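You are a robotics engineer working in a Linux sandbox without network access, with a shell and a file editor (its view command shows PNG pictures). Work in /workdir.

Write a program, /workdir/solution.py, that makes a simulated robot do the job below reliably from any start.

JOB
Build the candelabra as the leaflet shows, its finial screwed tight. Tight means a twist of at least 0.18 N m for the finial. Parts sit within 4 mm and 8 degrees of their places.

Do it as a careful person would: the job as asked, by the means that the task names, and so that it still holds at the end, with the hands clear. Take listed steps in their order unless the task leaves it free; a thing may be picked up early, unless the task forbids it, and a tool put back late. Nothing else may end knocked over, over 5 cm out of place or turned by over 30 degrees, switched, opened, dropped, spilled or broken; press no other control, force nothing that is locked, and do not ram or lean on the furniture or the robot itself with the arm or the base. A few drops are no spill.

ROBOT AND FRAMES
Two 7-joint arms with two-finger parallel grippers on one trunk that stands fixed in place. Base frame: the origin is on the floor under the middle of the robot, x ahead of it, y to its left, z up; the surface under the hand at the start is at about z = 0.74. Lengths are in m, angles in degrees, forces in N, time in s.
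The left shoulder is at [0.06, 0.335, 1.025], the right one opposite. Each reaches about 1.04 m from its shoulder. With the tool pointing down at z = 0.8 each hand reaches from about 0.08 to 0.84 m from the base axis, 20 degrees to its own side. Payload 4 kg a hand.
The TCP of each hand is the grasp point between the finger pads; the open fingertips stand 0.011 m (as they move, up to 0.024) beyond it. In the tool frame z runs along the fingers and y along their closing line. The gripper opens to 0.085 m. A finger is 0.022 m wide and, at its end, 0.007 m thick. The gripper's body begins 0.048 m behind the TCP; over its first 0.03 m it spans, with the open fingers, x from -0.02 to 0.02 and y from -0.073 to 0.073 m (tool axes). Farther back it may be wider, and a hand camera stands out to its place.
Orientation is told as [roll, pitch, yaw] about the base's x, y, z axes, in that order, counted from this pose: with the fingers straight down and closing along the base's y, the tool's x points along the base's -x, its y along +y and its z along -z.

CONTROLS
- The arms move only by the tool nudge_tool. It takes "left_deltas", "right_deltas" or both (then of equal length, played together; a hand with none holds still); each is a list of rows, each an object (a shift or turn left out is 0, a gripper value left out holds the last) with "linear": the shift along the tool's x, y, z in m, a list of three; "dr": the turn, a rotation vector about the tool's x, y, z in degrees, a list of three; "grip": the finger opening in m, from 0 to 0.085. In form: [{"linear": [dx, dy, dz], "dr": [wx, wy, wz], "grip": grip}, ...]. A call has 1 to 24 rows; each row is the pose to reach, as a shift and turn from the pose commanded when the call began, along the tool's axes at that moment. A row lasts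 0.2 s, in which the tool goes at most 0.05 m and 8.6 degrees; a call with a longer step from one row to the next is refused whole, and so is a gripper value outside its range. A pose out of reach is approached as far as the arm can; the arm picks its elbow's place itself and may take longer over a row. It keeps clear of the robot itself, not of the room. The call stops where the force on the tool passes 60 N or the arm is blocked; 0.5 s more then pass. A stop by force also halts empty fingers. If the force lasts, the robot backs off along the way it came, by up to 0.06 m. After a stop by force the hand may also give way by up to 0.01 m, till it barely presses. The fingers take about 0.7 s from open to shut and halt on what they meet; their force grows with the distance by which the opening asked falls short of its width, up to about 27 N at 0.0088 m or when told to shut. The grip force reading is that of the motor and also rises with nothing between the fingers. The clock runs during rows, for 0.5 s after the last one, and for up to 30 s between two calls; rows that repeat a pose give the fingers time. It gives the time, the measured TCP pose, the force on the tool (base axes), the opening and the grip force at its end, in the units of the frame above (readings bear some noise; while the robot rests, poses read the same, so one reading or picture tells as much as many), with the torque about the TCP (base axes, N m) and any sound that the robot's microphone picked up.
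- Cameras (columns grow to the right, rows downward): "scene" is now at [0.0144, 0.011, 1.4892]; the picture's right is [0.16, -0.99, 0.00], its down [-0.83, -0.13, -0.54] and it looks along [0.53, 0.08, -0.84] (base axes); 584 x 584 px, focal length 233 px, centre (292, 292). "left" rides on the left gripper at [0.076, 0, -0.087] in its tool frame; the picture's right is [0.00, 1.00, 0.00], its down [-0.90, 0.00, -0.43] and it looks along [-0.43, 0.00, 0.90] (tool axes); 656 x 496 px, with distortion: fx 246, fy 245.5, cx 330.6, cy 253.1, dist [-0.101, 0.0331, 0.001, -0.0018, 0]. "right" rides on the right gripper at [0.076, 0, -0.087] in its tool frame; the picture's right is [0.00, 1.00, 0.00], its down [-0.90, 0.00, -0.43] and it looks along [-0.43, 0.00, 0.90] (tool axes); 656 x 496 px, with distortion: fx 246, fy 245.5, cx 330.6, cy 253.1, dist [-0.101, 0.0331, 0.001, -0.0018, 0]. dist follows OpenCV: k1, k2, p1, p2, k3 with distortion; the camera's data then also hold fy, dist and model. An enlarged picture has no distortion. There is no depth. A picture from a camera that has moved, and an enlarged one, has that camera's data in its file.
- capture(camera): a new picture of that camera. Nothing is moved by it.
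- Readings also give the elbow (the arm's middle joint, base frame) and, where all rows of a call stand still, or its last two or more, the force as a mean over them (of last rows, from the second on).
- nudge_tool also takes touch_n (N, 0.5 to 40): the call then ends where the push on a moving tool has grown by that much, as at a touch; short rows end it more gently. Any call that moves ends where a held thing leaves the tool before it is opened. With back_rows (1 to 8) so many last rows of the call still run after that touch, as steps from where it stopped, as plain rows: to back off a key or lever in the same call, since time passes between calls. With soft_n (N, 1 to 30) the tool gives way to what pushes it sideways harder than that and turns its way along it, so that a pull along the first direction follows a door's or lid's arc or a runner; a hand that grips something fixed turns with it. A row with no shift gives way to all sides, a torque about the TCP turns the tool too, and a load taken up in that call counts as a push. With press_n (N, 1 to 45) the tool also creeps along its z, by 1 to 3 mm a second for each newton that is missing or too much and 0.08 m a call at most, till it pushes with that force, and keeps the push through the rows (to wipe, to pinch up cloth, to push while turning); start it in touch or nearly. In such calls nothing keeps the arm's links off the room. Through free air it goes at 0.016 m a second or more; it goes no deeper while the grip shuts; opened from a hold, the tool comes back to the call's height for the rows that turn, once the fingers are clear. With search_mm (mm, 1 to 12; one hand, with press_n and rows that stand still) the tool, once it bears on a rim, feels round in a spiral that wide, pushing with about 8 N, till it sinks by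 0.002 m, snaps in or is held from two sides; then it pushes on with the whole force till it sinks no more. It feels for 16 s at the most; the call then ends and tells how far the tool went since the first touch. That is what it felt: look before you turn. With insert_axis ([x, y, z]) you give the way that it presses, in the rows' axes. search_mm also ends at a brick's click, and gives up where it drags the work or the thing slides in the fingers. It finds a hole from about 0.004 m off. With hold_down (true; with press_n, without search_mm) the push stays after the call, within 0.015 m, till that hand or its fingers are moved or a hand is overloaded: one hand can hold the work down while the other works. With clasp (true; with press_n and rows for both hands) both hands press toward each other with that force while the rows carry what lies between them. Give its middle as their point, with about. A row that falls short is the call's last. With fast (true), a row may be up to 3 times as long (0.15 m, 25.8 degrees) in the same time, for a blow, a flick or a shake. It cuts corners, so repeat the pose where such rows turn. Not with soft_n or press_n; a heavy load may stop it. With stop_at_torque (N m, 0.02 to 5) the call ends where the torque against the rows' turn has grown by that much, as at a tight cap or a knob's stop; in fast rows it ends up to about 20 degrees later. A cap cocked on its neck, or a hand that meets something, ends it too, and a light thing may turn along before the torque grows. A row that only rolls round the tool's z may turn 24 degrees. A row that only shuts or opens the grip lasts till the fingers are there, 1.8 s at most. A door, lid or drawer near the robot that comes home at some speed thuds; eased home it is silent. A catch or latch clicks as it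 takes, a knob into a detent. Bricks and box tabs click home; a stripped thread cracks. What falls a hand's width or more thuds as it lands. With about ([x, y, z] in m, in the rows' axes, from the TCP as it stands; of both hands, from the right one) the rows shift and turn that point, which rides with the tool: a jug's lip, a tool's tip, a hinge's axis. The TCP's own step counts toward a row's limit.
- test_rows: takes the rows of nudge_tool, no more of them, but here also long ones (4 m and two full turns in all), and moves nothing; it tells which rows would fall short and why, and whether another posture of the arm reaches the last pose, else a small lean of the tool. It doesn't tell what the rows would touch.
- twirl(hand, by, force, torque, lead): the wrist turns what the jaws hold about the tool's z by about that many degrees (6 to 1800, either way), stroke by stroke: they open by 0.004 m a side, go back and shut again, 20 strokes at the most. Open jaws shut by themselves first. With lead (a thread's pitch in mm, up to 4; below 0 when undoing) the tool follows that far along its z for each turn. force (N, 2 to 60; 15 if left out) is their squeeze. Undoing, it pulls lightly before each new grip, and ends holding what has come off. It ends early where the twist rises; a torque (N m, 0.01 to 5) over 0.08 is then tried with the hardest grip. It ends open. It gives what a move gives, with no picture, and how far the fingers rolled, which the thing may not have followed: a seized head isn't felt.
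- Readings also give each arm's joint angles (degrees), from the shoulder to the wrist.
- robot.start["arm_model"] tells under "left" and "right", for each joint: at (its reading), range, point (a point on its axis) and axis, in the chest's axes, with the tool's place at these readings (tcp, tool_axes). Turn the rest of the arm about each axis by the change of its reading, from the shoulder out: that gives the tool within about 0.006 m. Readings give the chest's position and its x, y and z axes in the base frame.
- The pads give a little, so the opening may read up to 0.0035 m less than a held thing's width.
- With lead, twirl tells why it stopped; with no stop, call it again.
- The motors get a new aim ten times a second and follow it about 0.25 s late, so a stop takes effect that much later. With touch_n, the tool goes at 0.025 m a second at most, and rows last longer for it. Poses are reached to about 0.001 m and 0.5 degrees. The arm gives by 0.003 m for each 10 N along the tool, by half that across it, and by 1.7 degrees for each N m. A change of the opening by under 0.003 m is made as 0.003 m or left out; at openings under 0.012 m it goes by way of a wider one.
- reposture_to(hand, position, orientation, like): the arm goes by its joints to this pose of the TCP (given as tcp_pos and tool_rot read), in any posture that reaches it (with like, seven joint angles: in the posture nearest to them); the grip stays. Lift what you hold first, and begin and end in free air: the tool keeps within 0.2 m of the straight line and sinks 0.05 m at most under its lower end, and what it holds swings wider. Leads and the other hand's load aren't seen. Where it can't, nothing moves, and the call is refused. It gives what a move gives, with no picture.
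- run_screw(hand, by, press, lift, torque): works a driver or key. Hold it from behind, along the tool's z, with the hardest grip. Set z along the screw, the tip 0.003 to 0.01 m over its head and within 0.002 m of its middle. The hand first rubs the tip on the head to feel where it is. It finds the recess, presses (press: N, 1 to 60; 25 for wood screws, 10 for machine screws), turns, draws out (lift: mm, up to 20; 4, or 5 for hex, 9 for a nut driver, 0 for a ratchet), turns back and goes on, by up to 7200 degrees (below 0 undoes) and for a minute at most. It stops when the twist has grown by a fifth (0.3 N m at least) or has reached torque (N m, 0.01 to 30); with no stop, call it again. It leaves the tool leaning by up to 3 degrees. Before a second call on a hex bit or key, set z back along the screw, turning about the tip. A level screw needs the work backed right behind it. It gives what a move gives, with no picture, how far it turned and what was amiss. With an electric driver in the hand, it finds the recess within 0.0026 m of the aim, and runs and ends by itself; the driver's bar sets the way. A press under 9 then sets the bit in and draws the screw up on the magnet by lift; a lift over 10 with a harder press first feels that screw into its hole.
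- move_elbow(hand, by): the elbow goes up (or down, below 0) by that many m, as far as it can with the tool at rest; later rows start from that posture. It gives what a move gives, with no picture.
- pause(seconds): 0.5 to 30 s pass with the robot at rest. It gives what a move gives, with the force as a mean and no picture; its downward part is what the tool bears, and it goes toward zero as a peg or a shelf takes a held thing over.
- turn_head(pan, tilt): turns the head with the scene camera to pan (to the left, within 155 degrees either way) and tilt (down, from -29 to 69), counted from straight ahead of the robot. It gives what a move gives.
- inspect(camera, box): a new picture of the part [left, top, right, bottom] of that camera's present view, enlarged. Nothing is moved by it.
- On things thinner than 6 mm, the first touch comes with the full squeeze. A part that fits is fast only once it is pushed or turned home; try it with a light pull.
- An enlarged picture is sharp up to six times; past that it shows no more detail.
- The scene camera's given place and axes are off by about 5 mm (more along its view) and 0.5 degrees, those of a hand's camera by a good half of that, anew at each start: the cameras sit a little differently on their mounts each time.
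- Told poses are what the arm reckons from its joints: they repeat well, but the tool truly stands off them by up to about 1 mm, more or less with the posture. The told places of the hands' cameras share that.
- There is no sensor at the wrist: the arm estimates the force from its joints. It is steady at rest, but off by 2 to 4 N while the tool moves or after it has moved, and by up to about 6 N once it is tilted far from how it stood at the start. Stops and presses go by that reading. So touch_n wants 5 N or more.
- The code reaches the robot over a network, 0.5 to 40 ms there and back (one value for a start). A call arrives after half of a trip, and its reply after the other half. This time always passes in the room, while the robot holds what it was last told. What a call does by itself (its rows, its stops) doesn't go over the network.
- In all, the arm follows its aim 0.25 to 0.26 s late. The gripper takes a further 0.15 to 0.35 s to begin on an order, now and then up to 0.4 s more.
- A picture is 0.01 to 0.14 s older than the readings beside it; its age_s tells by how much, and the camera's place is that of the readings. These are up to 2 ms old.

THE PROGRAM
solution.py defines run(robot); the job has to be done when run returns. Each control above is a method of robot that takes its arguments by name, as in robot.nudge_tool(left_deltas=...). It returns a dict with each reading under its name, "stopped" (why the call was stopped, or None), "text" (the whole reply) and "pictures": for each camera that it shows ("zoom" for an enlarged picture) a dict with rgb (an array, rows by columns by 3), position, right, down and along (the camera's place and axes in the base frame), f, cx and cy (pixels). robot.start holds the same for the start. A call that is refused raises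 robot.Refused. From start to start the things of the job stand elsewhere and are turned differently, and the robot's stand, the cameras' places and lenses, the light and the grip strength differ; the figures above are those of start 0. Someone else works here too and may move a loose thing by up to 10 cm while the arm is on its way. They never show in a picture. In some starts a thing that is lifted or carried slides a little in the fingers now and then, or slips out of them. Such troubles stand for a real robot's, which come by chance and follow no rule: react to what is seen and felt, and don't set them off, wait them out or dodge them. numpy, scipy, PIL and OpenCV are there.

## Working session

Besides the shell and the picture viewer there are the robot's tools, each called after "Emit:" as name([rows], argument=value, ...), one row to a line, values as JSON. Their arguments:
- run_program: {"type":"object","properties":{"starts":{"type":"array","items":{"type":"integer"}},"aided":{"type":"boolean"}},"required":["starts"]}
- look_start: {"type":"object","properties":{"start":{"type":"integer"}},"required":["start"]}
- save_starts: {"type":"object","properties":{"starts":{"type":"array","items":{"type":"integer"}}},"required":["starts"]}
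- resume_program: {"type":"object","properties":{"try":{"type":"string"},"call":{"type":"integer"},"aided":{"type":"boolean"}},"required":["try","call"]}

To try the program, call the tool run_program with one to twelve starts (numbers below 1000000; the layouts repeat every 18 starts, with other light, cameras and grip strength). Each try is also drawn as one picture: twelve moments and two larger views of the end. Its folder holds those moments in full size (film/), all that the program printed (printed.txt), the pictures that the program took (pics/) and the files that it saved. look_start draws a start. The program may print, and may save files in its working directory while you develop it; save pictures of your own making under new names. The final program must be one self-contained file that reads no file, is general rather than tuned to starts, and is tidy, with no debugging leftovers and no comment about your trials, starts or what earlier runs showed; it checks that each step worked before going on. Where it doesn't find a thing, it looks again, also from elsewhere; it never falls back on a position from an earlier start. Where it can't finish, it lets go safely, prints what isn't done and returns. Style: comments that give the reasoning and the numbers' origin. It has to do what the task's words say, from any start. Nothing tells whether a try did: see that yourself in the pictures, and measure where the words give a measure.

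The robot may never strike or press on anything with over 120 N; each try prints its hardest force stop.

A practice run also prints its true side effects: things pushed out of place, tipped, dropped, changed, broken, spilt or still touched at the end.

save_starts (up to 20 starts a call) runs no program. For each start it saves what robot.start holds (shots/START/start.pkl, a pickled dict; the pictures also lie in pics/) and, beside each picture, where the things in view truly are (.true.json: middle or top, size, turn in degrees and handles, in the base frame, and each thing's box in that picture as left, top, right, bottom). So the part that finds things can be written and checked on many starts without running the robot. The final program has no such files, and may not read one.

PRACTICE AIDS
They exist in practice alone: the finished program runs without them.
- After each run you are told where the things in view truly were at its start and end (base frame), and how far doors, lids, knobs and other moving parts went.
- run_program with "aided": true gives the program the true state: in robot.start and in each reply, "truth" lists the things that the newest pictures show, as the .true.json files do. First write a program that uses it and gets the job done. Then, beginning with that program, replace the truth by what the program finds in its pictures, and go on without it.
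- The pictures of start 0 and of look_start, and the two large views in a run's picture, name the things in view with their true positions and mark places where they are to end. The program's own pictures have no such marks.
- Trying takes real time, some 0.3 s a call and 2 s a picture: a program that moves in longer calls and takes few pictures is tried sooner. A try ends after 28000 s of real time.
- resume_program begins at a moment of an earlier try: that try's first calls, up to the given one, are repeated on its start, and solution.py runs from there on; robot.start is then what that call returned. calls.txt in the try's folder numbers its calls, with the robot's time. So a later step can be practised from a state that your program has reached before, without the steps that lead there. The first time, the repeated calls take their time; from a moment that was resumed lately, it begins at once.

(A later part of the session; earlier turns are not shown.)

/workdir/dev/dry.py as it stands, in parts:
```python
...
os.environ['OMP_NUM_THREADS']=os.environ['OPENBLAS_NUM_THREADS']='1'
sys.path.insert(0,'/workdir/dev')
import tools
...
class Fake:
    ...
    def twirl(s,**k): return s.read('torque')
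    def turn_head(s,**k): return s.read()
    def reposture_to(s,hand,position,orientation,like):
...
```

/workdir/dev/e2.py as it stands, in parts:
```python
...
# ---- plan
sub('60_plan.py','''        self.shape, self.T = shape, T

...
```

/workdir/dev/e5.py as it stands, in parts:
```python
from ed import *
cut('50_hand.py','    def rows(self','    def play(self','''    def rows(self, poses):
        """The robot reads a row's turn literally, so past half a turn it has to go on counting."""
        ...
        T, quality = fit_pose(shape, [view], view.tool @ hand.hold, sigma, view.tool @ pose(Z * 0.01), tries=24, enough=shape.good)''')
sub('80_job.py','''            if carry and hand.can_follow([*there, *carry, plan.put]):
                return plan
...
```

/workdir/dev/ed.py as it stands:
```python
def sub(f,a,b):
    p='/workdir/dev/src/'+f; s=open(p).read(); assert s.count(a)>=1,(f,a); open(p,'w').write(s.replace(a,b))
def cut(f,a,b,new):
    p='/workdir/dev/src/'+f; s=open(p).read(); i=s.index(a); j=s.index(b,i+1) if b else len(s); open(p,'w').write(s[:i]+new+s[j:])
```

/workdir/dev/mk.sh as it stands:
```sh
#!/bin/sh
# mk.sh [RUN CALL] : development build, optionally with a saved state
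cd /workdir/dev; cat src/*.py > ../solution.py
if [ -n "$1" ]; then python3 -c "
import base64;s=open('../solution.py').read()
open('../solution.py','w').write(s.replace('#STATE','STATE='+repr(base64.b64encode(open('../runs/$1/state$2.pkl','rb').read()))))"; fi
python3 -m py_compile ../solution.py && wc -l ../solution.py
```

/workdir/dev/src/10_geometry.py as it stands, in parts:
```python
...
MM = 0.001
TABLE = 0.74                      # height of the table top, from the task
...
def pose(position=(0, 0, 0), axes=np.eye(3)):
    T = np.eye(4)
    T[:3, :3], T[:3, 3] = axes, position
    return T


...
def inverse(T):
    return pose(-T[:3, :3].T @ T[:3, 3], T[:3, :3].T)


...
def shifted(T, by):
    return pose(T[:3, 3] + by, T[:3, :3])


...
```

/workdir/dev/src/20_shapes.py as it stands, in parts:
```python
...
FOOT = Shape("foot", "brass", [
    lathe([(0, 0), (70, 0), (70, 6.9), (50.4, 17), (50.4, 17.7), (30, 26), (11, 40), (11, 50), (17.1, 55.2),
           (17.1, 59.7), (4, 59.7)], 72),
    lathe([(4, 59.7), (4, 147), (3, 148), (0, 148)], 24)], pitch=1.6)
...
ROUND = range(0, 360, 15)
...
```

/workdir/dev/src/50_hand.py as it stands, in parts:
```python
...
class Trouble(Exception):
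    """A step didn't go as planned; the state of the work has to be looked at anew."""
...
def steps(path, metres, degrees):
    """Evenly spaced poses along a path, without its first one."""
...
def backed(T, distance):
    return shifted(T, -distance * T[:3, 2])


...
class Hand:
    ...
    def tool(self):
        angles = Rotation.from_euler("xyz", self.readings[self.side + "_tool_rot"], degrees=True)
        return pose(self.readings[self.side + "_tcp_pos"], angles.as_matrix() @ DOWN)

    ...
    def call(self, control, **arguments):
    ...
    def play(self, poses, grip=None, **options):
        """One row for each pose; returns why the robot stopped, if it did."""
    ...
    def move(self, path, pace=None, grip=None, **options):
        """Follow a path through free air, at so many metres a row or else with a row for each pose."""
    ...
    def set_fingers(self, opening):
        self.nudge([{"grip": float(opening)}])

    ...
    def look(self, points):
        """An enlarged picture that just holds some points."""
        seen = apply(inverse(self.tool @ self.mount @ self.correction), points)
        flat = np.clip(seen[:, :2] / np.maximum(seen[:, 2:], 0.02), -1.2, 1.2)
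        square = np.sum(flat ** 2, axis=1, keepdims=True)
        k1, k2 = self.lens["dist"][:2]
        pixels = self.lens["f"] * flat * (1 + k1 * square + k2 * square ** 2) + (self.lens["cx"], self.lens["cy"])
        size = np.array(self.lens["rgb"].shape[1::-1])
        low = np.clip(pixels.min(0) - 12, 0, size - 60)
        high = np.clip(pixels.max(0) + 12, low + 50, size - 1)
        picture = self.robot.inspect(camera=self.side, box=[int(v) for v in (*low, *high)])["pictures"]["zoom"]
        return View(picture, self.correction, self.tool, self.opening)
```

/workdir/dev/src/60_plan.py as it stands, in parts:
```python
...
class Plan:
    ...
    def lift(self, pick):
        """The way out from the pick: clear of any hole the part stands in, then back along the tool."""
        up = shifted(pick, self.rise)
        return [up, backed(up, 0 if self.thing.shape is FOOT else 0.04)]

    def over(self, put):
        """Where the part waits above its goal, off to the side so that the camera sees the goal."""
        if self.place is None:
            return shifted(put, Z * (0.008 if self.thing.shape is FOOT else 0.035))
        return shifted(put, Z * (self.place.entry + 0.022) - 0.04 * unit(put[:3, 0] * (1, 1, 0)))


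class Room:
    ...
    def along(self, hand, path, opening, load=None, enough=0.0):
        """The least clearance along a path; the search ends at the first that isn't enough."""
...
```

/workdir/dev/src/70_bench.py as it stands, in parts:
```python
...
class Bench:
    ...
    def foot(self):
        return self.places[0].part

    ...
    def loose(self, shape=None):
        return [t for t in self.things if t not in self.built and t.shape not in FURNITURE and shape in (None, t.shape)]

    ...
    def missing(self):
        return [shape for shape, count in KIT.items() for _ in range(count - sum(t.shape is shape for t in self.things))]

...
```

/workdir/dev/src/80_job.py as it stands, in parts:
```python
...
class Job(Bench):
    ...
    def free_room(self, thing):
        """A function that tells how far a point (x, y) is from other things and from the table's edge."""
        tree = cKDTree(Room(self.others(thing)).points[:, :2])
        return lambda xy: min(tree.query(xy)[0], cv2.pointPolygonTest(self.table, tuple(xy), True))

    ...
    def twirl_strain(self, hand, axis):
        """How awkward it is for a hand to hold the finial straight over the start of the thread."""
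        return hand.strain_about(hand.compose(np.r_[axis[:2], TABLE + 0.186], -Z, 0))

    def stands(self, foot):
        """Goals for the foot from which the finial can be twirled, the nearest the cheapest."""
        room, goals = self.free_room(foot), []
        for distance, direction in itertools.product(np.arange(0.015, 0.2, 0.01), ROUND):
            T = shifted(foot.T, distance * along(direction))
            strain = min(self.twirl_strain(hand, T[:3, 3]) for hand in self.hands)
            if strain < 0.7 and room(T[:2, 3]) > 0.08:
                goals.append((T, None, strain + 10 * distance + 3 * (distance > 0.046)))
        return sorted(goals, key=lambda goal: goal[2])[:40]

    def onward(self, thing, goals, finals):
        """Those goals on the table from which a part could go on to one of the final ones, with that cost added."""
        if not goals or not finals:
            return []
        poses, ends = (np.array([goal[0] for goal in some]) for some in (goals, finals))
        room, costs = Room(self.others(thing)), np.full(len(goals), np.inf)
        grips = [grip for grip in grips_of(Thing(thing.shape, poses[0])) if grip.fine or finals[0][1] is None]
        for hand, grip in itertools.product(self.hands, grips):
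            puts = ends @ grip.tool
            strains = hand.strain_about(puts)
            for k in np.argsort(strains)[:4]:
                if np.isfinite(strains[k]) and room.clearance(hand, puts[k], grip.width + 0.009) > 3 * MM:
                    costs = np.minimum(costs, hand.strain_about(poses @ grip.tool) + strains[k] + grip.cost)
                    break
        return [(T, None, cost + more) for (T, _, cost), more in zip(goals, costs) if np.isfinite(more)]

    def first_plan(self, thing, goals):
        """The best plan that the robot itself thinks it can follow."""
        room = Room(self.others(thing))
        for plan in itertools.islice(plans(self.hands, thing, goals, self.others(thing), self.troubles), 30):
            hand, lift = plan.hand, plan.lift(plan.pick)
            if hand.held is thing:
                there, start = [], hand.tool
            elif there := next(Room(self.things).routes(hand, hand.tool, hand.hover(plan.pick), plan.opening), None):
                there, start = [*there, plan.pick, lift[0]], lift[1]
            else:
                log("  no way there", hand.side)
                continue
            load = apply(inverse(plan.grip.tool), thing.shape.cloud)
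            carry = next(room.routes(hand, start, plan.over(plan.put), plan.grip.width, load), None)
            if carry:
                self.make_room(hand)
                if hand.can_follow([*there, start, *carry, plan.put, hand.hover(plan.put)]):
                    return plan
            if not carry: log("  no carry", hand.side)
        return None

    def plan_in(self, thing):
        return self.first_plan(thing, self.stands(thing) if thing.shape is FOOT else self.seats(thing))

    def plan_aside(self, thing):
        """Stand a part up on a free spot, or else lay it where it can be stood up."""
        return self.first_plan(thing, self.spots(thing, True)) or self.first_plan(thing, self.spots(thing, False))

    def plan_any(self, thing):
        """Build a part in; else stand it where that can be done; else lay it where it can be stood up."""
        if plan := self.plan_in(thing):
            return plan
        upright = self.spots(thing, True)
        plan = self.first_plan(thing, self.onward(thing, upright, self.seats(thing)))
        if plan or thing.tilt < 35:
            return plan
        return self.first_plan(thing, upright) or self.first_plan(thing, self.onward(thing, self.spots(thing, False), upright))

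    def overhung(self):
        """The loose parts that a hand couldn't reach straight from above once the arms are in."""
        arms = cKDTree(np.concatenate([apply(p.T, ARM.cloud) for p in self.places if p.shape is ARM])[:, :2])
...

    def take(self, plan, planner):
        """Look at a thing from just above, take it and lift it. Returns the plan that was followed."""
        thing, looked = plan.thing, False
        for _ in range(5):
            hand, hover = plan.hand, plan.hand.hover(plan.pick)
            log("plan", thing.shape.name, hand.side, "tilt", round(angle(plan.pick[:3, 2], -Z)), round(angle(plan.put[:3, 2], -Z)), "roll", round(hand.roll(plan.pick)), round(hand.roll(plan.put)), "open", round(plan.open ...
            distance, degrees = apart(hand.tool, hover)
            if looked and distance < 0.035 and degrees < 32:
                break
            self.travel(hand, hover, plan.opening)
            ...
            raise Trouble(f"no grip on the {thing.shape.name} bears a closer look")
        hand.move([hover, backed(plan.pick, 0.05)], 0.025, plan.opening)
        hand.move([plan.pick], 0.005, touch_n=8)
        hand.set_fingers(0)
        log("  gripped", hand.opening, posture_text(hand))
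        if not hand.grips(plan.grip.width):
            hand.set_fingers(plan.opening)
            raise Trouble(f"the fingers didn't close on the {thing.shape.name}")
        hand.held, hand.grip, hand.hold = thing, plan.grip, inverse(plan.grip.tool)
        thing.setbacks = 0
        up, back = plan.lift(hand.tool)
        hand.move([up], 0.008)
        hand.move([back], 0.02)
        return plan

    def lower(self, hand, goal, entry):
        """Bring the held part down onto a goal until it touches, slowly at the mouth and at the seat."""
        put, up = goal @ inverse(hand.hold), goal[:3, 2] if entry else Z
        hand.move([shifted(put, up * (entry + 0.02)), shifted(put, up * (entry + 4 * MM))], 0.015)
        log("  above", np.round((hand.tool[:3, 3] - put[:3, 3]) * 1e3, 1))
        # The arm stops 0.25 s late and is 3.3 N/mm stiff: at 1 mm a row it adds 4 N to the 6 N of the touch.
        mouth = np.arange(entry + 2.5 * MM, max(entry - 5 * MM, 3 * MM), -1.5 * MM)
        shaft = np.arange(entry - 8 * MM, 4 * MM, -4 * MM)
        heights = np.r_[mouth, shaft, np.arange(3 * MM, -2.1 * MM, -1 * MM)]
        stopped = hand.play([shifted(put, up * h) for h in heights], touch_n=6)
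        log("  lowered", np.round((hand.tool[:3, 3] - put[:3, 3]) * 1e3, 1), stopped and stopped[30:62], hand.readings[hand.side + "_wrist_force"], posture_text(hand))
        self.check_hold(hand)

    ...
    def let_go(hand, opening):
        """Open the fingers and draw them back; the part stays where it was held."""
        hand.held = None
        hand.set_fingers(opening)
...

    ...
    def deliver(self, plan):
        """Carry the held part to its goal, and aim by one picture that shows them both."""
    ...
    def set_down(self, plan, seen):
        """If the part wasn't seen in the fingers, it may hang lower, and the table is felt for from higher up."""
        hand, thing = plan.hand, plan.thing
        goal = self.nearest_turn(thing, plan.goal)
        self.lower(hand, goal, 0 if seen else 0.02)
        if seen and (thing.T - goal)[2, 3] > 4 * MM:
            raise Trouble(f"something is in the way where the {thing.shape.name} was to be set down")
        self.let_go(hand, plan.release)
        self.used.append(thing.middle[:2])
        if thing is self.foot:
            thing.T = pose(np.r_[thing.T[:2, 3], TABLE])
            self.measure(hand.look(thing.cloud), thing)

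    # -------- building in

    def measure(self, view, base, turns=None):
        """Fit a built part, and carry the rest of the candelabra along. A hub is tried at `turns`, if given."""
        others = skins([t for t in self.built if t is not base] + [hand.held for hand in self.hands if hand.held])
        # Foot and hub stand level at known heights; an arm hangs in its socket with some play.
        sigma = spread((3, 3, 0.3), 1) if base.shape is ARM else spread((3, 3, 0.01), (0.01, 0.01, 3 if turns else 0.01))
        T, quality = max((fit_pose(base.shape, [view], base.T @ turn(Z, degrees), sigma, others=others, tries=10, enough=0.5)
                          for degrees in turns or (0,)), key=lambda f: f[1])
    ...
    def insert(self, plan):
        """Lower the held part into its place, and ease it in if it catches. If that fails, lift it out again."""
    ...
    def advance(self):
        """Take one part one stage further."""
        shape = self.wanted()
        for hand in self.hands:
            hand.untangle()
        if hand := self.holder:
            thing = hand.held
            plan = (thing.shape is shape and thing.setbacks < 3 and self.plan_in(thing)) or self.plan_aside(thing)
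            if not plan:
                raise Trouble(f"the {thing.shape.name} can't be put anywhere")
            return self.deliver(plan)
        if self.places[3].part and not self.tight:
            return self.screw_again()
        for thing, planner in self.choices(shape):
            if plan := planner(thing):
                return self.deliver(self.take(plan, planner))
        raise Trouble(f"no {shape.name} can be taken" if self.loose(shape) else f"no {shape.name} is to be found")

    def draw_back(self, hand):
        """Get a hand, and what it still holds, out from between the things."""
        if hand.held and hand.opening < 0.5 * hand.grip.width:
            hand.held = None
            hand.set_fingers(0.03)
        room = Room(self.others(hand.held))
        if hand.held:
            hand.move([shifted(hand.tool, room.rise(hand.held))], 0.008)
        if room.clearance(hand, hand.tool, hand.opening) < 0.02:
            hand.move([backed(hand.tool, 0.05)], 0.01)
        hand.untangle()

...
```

```bash
cd /workdir/dev; cat > /tmp/e.py <<'EOF'
import sys; sys.path.insert(0,'/workdir/dev')
from ed import *
f='50_hand.py'
sub(f,'''        """An enlarged picture that just holds some points."""
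''','''        """An enlarged picture that just holds some points."""
        self.call("pause", seconds=0.5)  # a picture is up to 0.14 s old, and the arm has only just come to rest
''')
f='60_plan.py'
sub(f,"return [up, backed(up, 0 if self.thing.shape is FOOT else 0.04)]","return [up, backed(up, 0.04)]")
sub(f,"return shifted(put, Z * (0.008 if self.thing.shape is FOOT else 0.035))","return shifted(put, 0.035 * Z)")
sub(f,'''        """The way out from the pick: clear of any hole the part stands in, then back along the tool."""
        up = shifted(pick, self.rise)
        return [up, backed(up, 0.04)]''','''        """The way out from the pick: clear of any hole the part stands in, then back along the tool."""
        up = shifted(pick, self.rise)
        return [up, up if self.thing.shape is FOOT else backed(up, 0.04)]''')
f='80_job.py'
cut(f,'''        """Goals for the foot from which''',"    def onward(",'''        """Goals for the foot at which the finial can be twirled and to which the straight way is free."""
        room, goals = self.free_room(foot), []
        for bearing in ROUND:
            for distance in np.arange(0.01, 0.2, 0.01):
                T = shifted(foot.T, distance * along(bearing))
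                if room(T[:2, 3]) < 0.078:  # its radius is 0.07
                    break
                strain = min(self.twirl_strain(hand, T[:3, 3]) for hand in self.hands)
                if strain < 0.7:
                    goals.append((T, None, strain + 10 * distance))
        return goals

''')
sub(f,'''    def take(self, plan, planner):
        """Look at a thing from just above, take it and lift it. Returns the plan that was followed."""''','''    def grasp(self, plan, planner):
        """Look at a thing from just above and close the fingers on it. Returns the plan that was followed."""''')
cut(f,"        hand.held, hand.grip, hand.hold = thing, plan.grip","    def lower(",'''        return plan

    def take(self, plan):
        """Lift a thing that has been grasped, and bring it to its goal."""
        hand, plan.thing.setbacks = plan.hand, 0
        hand.held, hand.grip, hand.hold = plan.thing, plan.grip, inverse(plan.grip.tool)
        up, back = plan.lift(hand.tool)
        hand.move([up], 0.008)
        hand.move([back], 0.02)
        self.deliver(plan)

    def shift_foot(self, plan):
        """The foot is so heavy that the arm gives by 8 mm. It is raised just clear and set down in one move."""
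        hand, by, up = plan.hand, (plan.goal - self.foot.T)[:3, 3] * (1, 1, 0), 0.014 * Z
        path = [shifted(hand.tool, shift) for shift in (0, up, up + by, by)]
        try:
            hand.play(steps(path, max(4 * MM, (np.linalg.norm(by) + 0.03) / 20), 8))
        finally:
            self.foot.T = pose(np.r_[(hand.tool @ inverse(plan.grip.tool))[:2, 3], TABLE])
            self.let_go(hand, plan.release)
        self.measure(hand.look(self.foot.cloud), self.foot)

''')
cut(f,'''        if thing is self.foot:
            thing.T = pose''',"    # -------- building in","\n")
sub(f,'''                return self.deliver(self.take(plan, planner))''','''                return (self.shift_foot if thing is self.foot else self.take)(self.grasp(plan, planner))''')
sub(f,'''        if hand.held and hand.opening < 0.5 * hand.grip.width:
            hand.held = None
            hand.set_fingers(0.03)
''','''        if hand.held:
            hand.set_fingers(0)
            if hand.opening < 4 * MM:  # the part has fallen out
                hand.held = None
''')
sub(f,'''raise Trouble(f"no {shape.name} can be taken" if self.loose(shape) else f"no {shape.name} is to be found")''','''raise Trouble(f"no {shape.name} is to be found" if shape in self.missing() else f"no {shape.name} can be taken")''')
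EOF
python3 /tmp/e.py; sed -i "s/    def turn_head(s,\*\*k): return s.read()/&\n    def pause(s,**k): return s.read()/" dry.py; timeout 580 python3 dry.py 4 22; grep "plan foot" /tmp/dry4.txt /tmp/dry22.txt; ./mk.sh
```

```text
4 built 16 picks 21 trouble 0 why 0 nocarry 0 resets 7 t 435 cpu 57 
22 built 16 picks 23 trouble 0 why 0 nocarry 0 resets 7 t 434 cpu 69 
/tmp/dry4.txt:15 plan foot right tilt 30 30 roll -75 -83 open 0.026 0.026 cost 1.72 to [ 0.637 -0.055  0.74 ] False rise 0.008
/tmp/dry4.txt:21 plan foot right tilt 30 30 roll -75 -83 open 0.026 0.026 cost 1.24 to [ 0.637 -0.055  0.74 ] False rise 0.008
/tmp/dry22.txt:15 plan foot right tilt 30 30 roll -75 -83 open 0.026 0.026 cost 1.71 to [ 0.634 -0.052  0.74 ] False rise 0.008
/tmp/dry22.txt:21 plan foot right tilt 30 30 roll -75 -83 open 0.026 0.026 cost 1.22 to [ 0.634 -0.052  0.74 ] False rise 0.008
1989 ../solution.py
```

Emit:
run_program(starts=[22,23,24,25,26,27,30,31])

```text
start 22: the program ran to its end; ended at 1510 s after 789 calls; force stops 0; side effects: none; picture: runs/020_start22/film.png
truly, at the start (base frame, m): candelabra foot middle [0.697, -0.01, 0.814], turned 1.0 degrees; crystal ball middle [0.412, 0.12, 0.765], turned -84.0 degrees; arm hub middle [0.527, -0.163, 0.753], turned 88.0 degrees; candle arm middle [0.515, -0.103, 0.753], turned 158.0 degrees; drip dish middle [0.495, 0.415, 0.749], turned -144.0 degrees; taper candle middle [0.328, 0.251, 0.81], turned -72.0 degrees; candle arm middle [0.354, -0.142, 0.768], turned -85.0 degrees; drip dish middle [0.547, 0.057, 0.749], turned 137.0 degrees; taper candle middle [0.383, 0.268, 0.81], turned -72.0 degrees; candle arm middle [0.623, -0.418, 0.768], turned 69.0 degrees; drip dish middle [0.756,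 0.184, 0.749], turned -36.0 degrees; taper candle middle [0.438, 0.286, 0.81], turned -72.0 degrees; candle arm middle [0.362, -0.007, 0.753], turned -20.0 degrees; drip dish middle [0.618, 0.241, 0.749], turned -59.0 degrees; taper candle middle [0.493, 0.304, 0.81], turned -72.0 degrees; finial middle [0.604, 0.394, 0.753], turned -138.0 degrees
truly, at the end (base frame, m): candelabra foot middle [0.663, -0.008, 0.814], turned -38.0 degrees; crystal ball middle [0.663, -0.008, 0.825], turned -78.0 degrees; arm hub middle [0.663, -0.008, 0.863], turned 21.0 degrees; candle arm middle [0.73, 0.016, 0.885], turned 21.0 degrees; drip dish middle [0.722, -0.113, 0.764], turned -154.0 degrees; taper candle middle [0.608, -0.451, 0.804], turned -168.0 degrees; candle arm middle [0.596, -0.034, 0.885], turned -159.0 degrees; drip dish middle [0.624, 0.095, 0.898], turned 104.0 degrees; taper candle middle [0.715, -0.207, 0.75], turned -169.0 degrees; candle arm middle [0.726, -0.07, 0.759], turned -119.0 degrees; drip dish middle [0.559, -0.048, 0.899], turned -107.0 degrees; taper candle middle [0.769, 0.03, 0.958], turned -62.0 degrees; candle arm middle [0.638, 0.058, 0.885], turned 111.0 degrees; drip dish middle [0.767, 0.031, 0.898], turned -106.0 degrees; taper candle middle [0.623, 0.097, 0.958], turned -132.0 degrees; finial middle [0.663, -0.008, 0.906], turned 15.0 degrees
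Looking again: the left hand didn't arrive: stopped in row 3 (left hand): the held thing left the tool; the commanded pose is now the measured one
Looking again: the candle doesn't sit in its place
Looking again: the arm isn't where it was
Looking again: the right hand didn't arrive: it fell short
Looking again: the right hand didn't arrive: stopped in row 4 (right hand): the held thing left the tool; the commanded pose is now the measured one
Looking again: the arm isn't where it was
Looking again: the arm can't be taken as it lies
Looking again: the arm isn't where it was
Looking again: the arm can't be taken as it lies
Not done: place the arm, place the dish, place the candle, place the candle, place the candle, place the candle.

start 23: the program ran to its end; ended at 909 s after 518 calls; force stops 0; side effects: none; picture: runs/020_start23/film.png
truly, at the start (base frame, m): candelabra foot middle [0.455, 0.011, 0.814], turned -92.0 degrees; crystal ball middle [0.375, 0.521, 0.765], turned -91.0 degrees; arm hub middle [0.45, 0.163, 0.753], turned -146.0 degrees; candle arm middle [0.429, -0.291, 0.755], turned -39.0 degrees; drip dish middle [0.277, 0.236, 0.749], turned -137.0 degrees; taper candle middle [0.31, 0.42, 0.81], turned -89.0 degrees; candle arm middle [0.249, -0.286, 0.768], turned 75.0 degrees; drip dish middle [0.317, 0.114, 0.749], turned -36.0 degrees; taper candle middle [0.368, 0.421, 0.81], turned -89.0 degrees; candle arm middle [0.321, -0.02, 0.768], turned -117.0 degrees; drip dish middle [0.461, 0.334, 0.749], turned -144.0 degrees; taper candle middle [0.426, 0.422, 0.81], turned -89.0 degrees; candle arm middle [0.573, -0.05, 0.768], turned 84.0 degrees; drip dish middle [0.661, 0.224, 0.749], turned 4.0 degrees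; taper candle middle [0.484, 0.423, 0.81], turned -89.0 degrees; finial middle [0.669, 0.106, 0.753], turned -143.0 degrees
truly, at the end (base frame, m): candelabra foot middle [0.455, 0.011, 0.814], turned -92.0 degrees; crystal ball middle [0.456, 0.011, 0.825], turned -180.0 degrees; arm hub middle [0.456, 0.011, 0.863], turned -145.0 degrees; candle arm middle [0.497, -0.048, 0.885], turned -55.0 degrees; drip dish middle [0.521, -0.081, 0.898], turned -179.0 degrees; taper candle middle [0.391, 0.103, 0.958], turned -150.0 degrees; candle arm middle [0.514, 0.052, 0.885], turned 35.0 degrees; drip dish middle [0.391, 0.102, 0.898], turned -50.0 degrees; taper candle middle [0.521, -0.081, 0.958], turned -137.0 degrees; candle arm middle [0.397, -0.031, 0.888], turned -145.0 degrees; drip dish middle [0.365, -0.054, 0.901], turned 168.0 degrees; taper candle middle [0.548, 0.075, 0.958], turned -121.0 degrees; candle arm middle [0.415, 0.069, 0.885], turned 125.0 degrees; drip dish middle [0.547, 0.075, 0.898], turned -9.0 degrees; taper candle middle [0.363, -0.055, 0.96], turned -153.0 degrees; finial middle [0.455, 0.011, 0.906], turned 36.0 degrees
The candelabra is built.

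start 24: the program ran to its end; ended at 897 s after 504 calls; force stops 0; side effects: none; picture: runs/020_start24/film.png
truly, at the start (base frame, m): candelabra foot middle [0.37, -0.046, 0.814], turned 124.0 degrees; crystal ball middle [0.665, 0.016, 0.765], turned 109.0 degrees; arm hub middle [0.568, 0.017, 0.753], turned -110.0 degrees; candle arm middle [0.318, -0.333, 0.768], turned -67.0 degrees; drip dish middle [0.365, 0.238, 0.749], turned 50.0 degrees; taper candle middle [0.344, 0.403, 0.81], turned -94.0 degrees; candle arm middle [0.444, -0.279, 0.778], turned -114.0 degrees; drip dish middle [0.657, 0.213, 0.749], turned 116.0 degrees; taper candle middle [0.402, 0.398, 0.81], turned -94.0 degrees; candle arm middle [0.567, -0.336, 0.77], turned 110.0 degrees; drip dish middle [0.525, 0.271, 0.749], turned 127.0 degrees; taper candle middle [0.46, 0.394, 0.81], turned -94.0 degrees; candle arm middle [0.624, -0.094, 0.768], turned 139.0 degrees; drip dish middle [0.56, 0.111, 0.749], turned -90.0 degrees; taper candle middle [0.518, 0.39, 0.81], turned -94.0 degrees; finial middle [0.727, 0.094, 0.753], turned 99.0 degrees
truly, at the end (base frame, m): candelabra foot middle [0.37, -0.045, 0.814], turned 124.0 degrees; crystal ball middle [0.37, -0.046, 0.825], turned 44.0 degrees; arm hub middle [0.37, -0.046, 0.863], turned -90.0 degrees; candle arm middle [0.441, -0.045, 0.885], turned 0.0 degrees; drip dish middle [0.37, 0.066, 0.898], turned 38.0 degrees; taper candle middle [0.371, -0.159, 0.958], turned -151.0 degrees; candle arm middle [0.37, -0.117, 0.885], turned -90.0 degrees; drip dish middle [0.371, -0.157, 0.898], turned 74.0 degrees; taper candle middle [0.482, -0.045, 0.958], turned -144.0 degrees; candle arm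 middle [0.37, 0.026, 0.885], turned 90.0 degrees; drip dish middle [0.259, -0.047, 0.898], turned 71.0 degrees; taper candle middle [0.37, 0.067, 0.958], turned -136.0 degrees; candle arm middle [0.299, -0.046, 0.885], turned -180.0 degrees; drip dish middle [0.481, -0.045, 0.898], turned -96.0 degrees; taper candle middle [0.257, -0.046, 0.958], turned -157.0 degrees; finial middle [0.37, -0.045, 0.906], turned -97.0 degrees
Looking again: the candle can't be taken as it lies
The candelabra is built.

start 25: the program ran to its end; ended at 1405 s after 739 calls; force stops 0; side effects: none; picture: runs/020_start25/film.png
truly, at the start (base frame, m): candelabra foot middle [0.509, 0.043, 0.814], turned 36.0 degrees; crystal ball middle [0.377, -0.099, 0.765], turned 96.0 degrees; arm hub middle [0.434, 0.437, 0.753], turned 77.0 degrees; candle arm middle [0.418, -0.2, 0.773], turned -173.0 degrees; drip dish middle [0.522, 0.27, 0.749], turned -54.0 degrees; taper candle middle [0.375, 0.36, 0.81], turned -90.0 degrees; candle arm middle [0.689, 0.009, 0.768], turned -79.0 degrees; drip dish middle [0.339, 0.199, 0.749], turned 139.0 degrees; taper candle middle [0.433, 0.36, 0.81], turned -90.0 degrees; candle arm middle [0.344, 0.055, 0.768], turned -174.0 degrees; drip dish middle [0.618, 0.215, 0.749], turned -88.0 degrees; taper candle middle [0.491, 0.36, 0.81], turned -90.0 degrees; candle arm middle [0.567, -0.383, 0.768], turned 117.0 degrees; drip dish middle [0.735, 0.107, 0.749], turned 180.0 degrees; taper candle middle [0.549, 0.36, 0.81], turned -90.0 degrees; finial middle [0.649, -0.17, 0.753], turned -135.0 degrees
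truly, at the end (base frame, m): candelabra foot middle [0.509, 0.043, 0.814], turned 36.0 degrees; crystal ball middle [0.51, 0.044, 0.825], turned 134.0 degrees; arm hub middle [0.51, 0.044, 0.863], turned 34.0 degrees; candle arm middle [0.469, 0.102, 0.885], turned 124.0 degrees; drip dish middle [0.447, 0.135, 0.898], turned -91.0 degrees; taper candle middle [0.574, -0.05, 0.958], turned -105.0 degrees; candle arm middle [0.569, 0.084, 0.885], turned 34.0 degrees; drip dish middle [0.419, -0.019, 0.898], turned 123.0 degrees; taper candle middle [0.445, 0.136, 0.958], turned -120.0 degrees; candle arm middle [0.451, 0.003, 0.885], turned -146.0 degrees; drip dish middle [0.602, 0.107, 0.898], turned -97.0 degrees; taper candle middle [0.602, 0.108, 0.958], turned -119.0 degrees; candle arm middle [0.55, -0.015, 0.885], turned -56.0 degrees; drip dish middle [0.573, -0.048, 0.898], turned -164.0 degrees; taper candle middle [0.417, -0.02, 0.958], turned -137.0 degrees; finial middle [0.509, 0.043, 0.906], turned 171.0 degrees
Looking again: the ball isn't where it was
Looking again: the right hand didn't arrive: stopped in row 4 (right hand): the held thing left the tool; the commanded pose is now the measured one
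Looking again: the dish can't be taken as it lies
Looking again: the dish isn't where it was
Looking again: the dish isn't where it was
Looking again: the dish isn't where it was
Looking again: the dish isn't where it was
Looking again: the dish isn't where it was
Looking again: the dish isn't where it was
Looking again: the dish isn't where it was
Looking again: the dish isn't where it was
Not done: place the dish, place the candle.

start 26: the program ran to its end; ended at 863 s after 503 calls; force stops 0; side effects: none; picture: runs/020_start26/film.png
truly, at the start (base frame, m): candelabra foot middle [0.617, 0.034, 0.814], turned -93.0 degrees; crystal ball middle [0.443, 0.211, 0.765], turned -129.0 degrees; arm hub middle [0.904, 0.236, 0.753], turned 88.0 degrees; candle arm middle [0.447, -0.235, 0.772], turned 17.0 degrees; drip dish middle [0.407, 0.302, 0.749], turned 180.0 degrees; taper candle middle [0.439, 0.378, 0.81], turned -73.0 degrees; candle arm middle [0.576, -0.161, 0.773], turned 3.0 degrees; drip dish middle [0.559, 0.177, 0.749], turned 78.0 degrees; taper candle middle [0.494, 0.395, 0.81], turned -73.0 degrees; candle arm middle [0.683, -0.305, 0.768], turned 175.0 degrees; drip dish middle [0.561, 0.275, 0.749], turned -50.0 degrees; taper candle middle [0.55, 0.411, 0.81], turned -73.0 degrees; candle arm middle [0.77, 0.239, 0.768], turned 114.0 degrees; drip dish middle [0.758, 0.111, 0.749], turned 10.0 degrees; taper candle middle [0.606, 0.428, 0.81], turned -73.0 degrees; finial middle [0.694, 0.292, 0.753], turned -81.0 degrees
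truly, at the end (base frame, m): candelabra foot middle [0.617, 0.034, 0.814], turned -93.0 degrees; crystal ball middle [0.617, 0.034, 0.825], turned -75.0 degrees; arm hub middle [0.618, 0.034, 0.863], turned 130.0 degrees; candle arm middle [0.563, -0.012, 0.885], turned -140.0 degrees; drip dish middle [0.689, -0.052, 0.898], turned 100.0 degrees; taper candle middle [0.704, 0.107, 0.958], turned -117.0 degrees; candle arm middle [0.672, 0.08, 0.885], turned 40.0 degrees; drip dish middle [0.703, 0.106, 0.898], turned 70.0 degrees; taper candle middle [0.531, -0.038, 0.958], turned -121.0 degrees; candle arm middle [0.664, -0.02, 0.885], turned -50.0 degrees; drip dish middle [0.532, -0.038, 0.898], turned -80.0 degrees; taper candle middle [0.545, 0.121, 0.958], turned -99.0 degrees; candle arm middle [0.572, 0.089, 0.885], turned 130.0 degrees; drip dish middle [0.546, 0.119, 0.898], turned 9.0 degrees; taper candle middle [0.69, -0.052, 0.958], turned -82.0 degrees; finial middle [0.617, 0.034, 0.906], turned -130.0 degrees
Looking again: the fingers didn't close on the dish
The candelabra is built.

start 27: the program ran to its end; ended at 1068 s after 622 calls; force stops 0; side effects: none; picture: runs/020_start27/film.png
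truly, at the start (base frame, m): candelabra foot middle [0.606, 0.048, 0.814], turned 89.0 degrees; crystal ball middle [0.384, 0.34, 0.765], turned 168.0 degrees; arm hub middle [0.46, 0.162, 0.753], turned -125.0 degrees; candle arm middle [0.677, -0.129, 0.768], turned 110.0 degrees; drip dish middle [0.669, 0.295, 0.749], turned 121.0 degrees; taper candle middle [0.425, 0.41, 0.81], turned -90.0 degrees; candle arm middle [0.465, -0.287, 0.772], turned 86.0 degrees; drip dish middle [0.457, 0.535, 0.749], turned -19.0 degrees; taper candle middle [0.483, 0.41, 0.81], turned -90.0 degrees; candle arm middle [0.449, -0.042, 0.768], turned 40.0 degrees; drip dish middle [0.55, 0.286, 0.749], turned -149.0 degrees; taper candle middle [0.541, 0.41, 0.81], turned -90.0 degrees; candle arm middle [0.573, -0.212, 0.758], turned 65.0 degrees; drip dish middle [0.781, 0.102, 0.749], turned -10.0 degrees; taper candle middle [0.599, 0.41, 0.81], turned -90.0 degrees; finial middle [0.793, 0.338, 0.753], turned -142.0 degrees
truly, at the end (base frame, m): candelabra foot middle [0.607, 0.048, 0.814], turned 89.0 degrees; crystal ball middle [0.607, 0.048, 0.825], turned 135.0 degrees; arm hub middle [0.607, 0.048, 0.863], turned -168.0 degrees; candle arm middle [0.537, 0.033, 0.885], turned -168.0 degrees; drip dish middle [0.498, 0.025, 0.898], turned 88.0 degrees; taper candle middle [0.63, -0.063, 0.958], turned -170.0 degrees; candle arm middle [0.677, 0.062, 0.885], turned 12.0 degrees; drip dish middle [0.716, 0.069, 0.898], turned -148.0 degrees; taper candle middle [0.718, 0.07, 0.958], turned -170.0 degrees; candle arm middle [0.593, 0.118, 0.885], turned 102.0 degrees; drip dish middle [0.585, 0.156, 0.898], turned -154.0 degrees; taper candle middle [0.496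, 0.026, 0.958], turned -133.0 degrees; candle arm middle [0.622, -0.022, 0.885], turned -78.0 degrees; drip dish middle [0.63, -0.062, 0.898], turned -28.0 degrees; taper candle middle [0.584, 0.159, 0.958], turned -119.0 degrees; finial middle [0.607, 0.048, 0.906], turned 138.0 degrees
Looking again: no grip on the arm bears a closer look
Looking again: no grip on the arm bears a closer look
The candelabra is built.

start 30: the program ran to its end; ended at 1090 s after 679 calls; force stops 0; side effects: none; picture: runs/020_start30/film.png
truly, at the start (base frame, m): candelabra foot middle [0.679, 0.036, 0.814], turned -90.0 degrees; crystal ball middle [0.674, 0.196, 0.765], turned 10.0 degrees; arm hub middle [0.586, 0.531, 0.753], turned -113.0 degrees; candle arm middle [0.523, 0.051, 0.768], turned 89.0 degrees; drip dish middle [0.766, 0.264, 0.749], turned -7.0 degrees; taper candle middle [0.475, 0.41, 0.81], turned -90.0 degrees; candle arm middle [0.463, -0.248, 0.773], turned 4.0 degrees; drip dish middle [0.589, 0.2, 0.749], turned 55.0 degrees; taper candle middle [0.533, 0.41, 0.81], turned -90.0 degrees; candle arm middle [0.71, -0.158, 0.768], turned -87.0 degrees; drip dish middle [0.458, 0.32, 0.749], turned 131.0 degrees; taper candle middle [0.591, 0.41, 0.81], turned -90.0 degrees; candle arm middle [0.482, -0.068, 0.768], turned 165.0 degrees; drip dish middle [0.74, 0.455, 0.749], turned -172.0 degrees; taper candle middle [0.649, 0.41, 0.81], turned -90.0 degrees; finial middle [0.481, 0.231, 0.753], turned -153.0 degrees
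truly, at the end (base frame, m): candelabra foot middle [0.635, 0.061, 0.814], turned -90.0 degrees; crystal ball middle [0.635, 0.062, 0.825], turned 15.0 degrees; arm hub middle [0.634, 0.061, 0.863], turned -145.0 degrees; candle arm middle [0.594, 0.12, 0.885], turned 125.0 degrees; drip dish middle [0.571, 0.153, 0.898], turned -16.0 degrees; taper candle middle [0.699, -0.032, 0.958], turned -157.0 degrees; candle arm middle [0.693, 0.102, 0.885], turned 35.0 degrees; drip dish middle [0.543, -0.001, 0.898], turned 39.0 degrees; taper candle middle [0.727, 0.125, 0.958], turned -44.0 degrees; candle arm middle [0.675, 0.003, 0.885], turned -55.0 degrees; drip dish middle [0.725, 0.125, 0.898], turned 85.0 degrees; taper candle middle [0.57, 0.154, 0.958], turned -123.0 degrees; candle arm middle [0.576, 0.021, 0.885], turned -145.0 degrees; drip dish middle [0.698, -0.03, 0.898], turned 179.0 degrees; taper candle middle [0.542, -0.003, 0.958], turned -130.0 degrees; finial middle [0.635, 0.061, 0.906], turned -142.0 degrees
Looking again: something is in the way where the arm was to be set down
Looking again: no free way for the left hand
Looking again: no free way for the left hand
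Looking again: the candle can't be taken as it lies
The candelabra is built.

start 31: the program ran to its end; ended at 786 s after 442 calls; force stops 0; side effects: none; picture: runs/020_start31/film.png
truly, at the start (base frame, m): candelabra foot middle [0.385, -0.026, 0.814], turned 59.0 degrees; crystal ball middle [0.567, -0.068, 0.765], turned -50.0 degrees; arm hub middle [0.563, 0.087, 0.753], turned -100.0 degrees; candle arm middle [0.418, -0.282, 0.769], turned 158.0 degrees; drip dish middle [0.398, 0.152, 0.749], turned -4.0 degrees; taper candle middle [0.498, 0.226, 0.81], turned -85.0 degrees; candle arm middle [0.515, -0.306, 0.778], turned -93.0 degrees; drip dish middle [0.313, 0.327, 0.749], turned 97.0 degrees; taper candle middle [0.556, 0.231, 0.81], turned -85.0 degrees; candle arm middle [0.602, -0.172, 0.768], turned -150.0 degrees; drip dish middle [0.674, -0.033, 0.749], turned 106.0 degrees; taper candle middle [0.614, 0.237, 0.81], turned -85.0 degrees; candle arm middle [0.582, -0.356, 0.757], turned -31.0 degrees; drip dish middle [0.413, 0.306, 0.749], turned 153.0 degrees; taper candle middle [0.672, 0.242, 0.81], turned -85.0 degrees; finial middle [0.652, 0.295, 0.753], turned 171.0 degrees
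truly, at the end (base frame, m): candelabra foot middle [0.385, -0.026, 0.814], turned 59.0 degrees; crystal ball middle [0.384, -0.026, 0.825], turned -75.0 degrees; arm hub middle [0.385, -0.026, 0.863], turned -145.0 degrees; candle arm middle [0.326, -0.067, 0.885], turned -145.0 degrees; drip dish middle [0.321, 0.066, 0.898], turned 0.0 degrees; taper candle middle [0.478, 0.039, 0.958], turned -102.0 degrees; candle arm middle [0.344, 0.033, 0.885], turned 125.0 degrees; drip dish middle [0.294, -0.089, 0.898], turned 39.0 degrees; taper candle middle [0.449, -0.119, 0.958], turned -116.0 degrees; candle arm middle [0.426, -0.085, 0.885], turned -55.0 degrees; drip dish middle [0.476, 0.037, 0.898], turned 125.0 degrees; taper candle middle [0.319, 0.066, 0.958], turned -128.0 degrees; candle arm middle [0.444, 0.015, 0.885], turned 35.0 degrees; drip dish middle [0.448, -0.118, 0.898], turned 116.0 degrees; taper candle middle [0.292, -0.09, 0.958], turned -139.0 degrees; finial middle [0.385, -0.026, 0.906], turned -173.0 degrees
The candelabra is built.
```

```bash
cd /workdir; ls; ls dev dev/src; wc -l dev/src/*; ls runs | tail -30
```

```text
__pycache__
dev
pics
runs
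shots
solution.py
start0
dev:
dbg.py
dry.py
e1.py
e2.py
e3.py
e4.py
e5.py
e6.py
e7.py
ed.py
fix0_left.npy
fix0_left_b.npy
fix0_right.npy
fix0_right_b.npy
fix14_left_b.npy
fix14_right_b.npy
fix5_left_b.npy
fix5_right_b.npy
k1.py
layouts.pkl
lg.sh
mk.sh
mklay.py
mont.py
mos.py
rect.py
shapefit.py
src
t1.py
t10.py
t11.py
t12.py
t13.py
t2.py
t3.py
t4.py
t5.py
t6.py
t7.py
t8.py
t9.py
tools.py
x0.py

dev/src:
10_geometry.py
20_shapes.py
25_gripper.py
30_vision.py
40_search.py
50_hand.py
60_plan.py
70_bench.py
80_job.py
95_dev.py
    87 dev/src/10_geometry.py
   130 dev/src/20_shapes.py
    44 dev/src/25_gripper.py
   199 dev/src/30_vision.py
   187 dev/src/40_search.py
   247 dev/src/50_hand.py
   266 dev/src/60_plan.py
   259 dev/src/70_bench.py
   508 dev/src/80_job.py
    62 dev/src/95_dev.py
  1989 total
008_start0
009_start0
009_start10
009_start3
009_start7
010_start0
011_start0
012_start0
013_start0
014_start0
015_start0
016_start1
016_start2
016_start3
016_start4
017_start1
017_start3
018_start19
018_start20
018_start21
018_start22
019_start22
020_start22
020_start23
020_start24
020_start25
020_start26
020_start27
020_start30
020_start31
```

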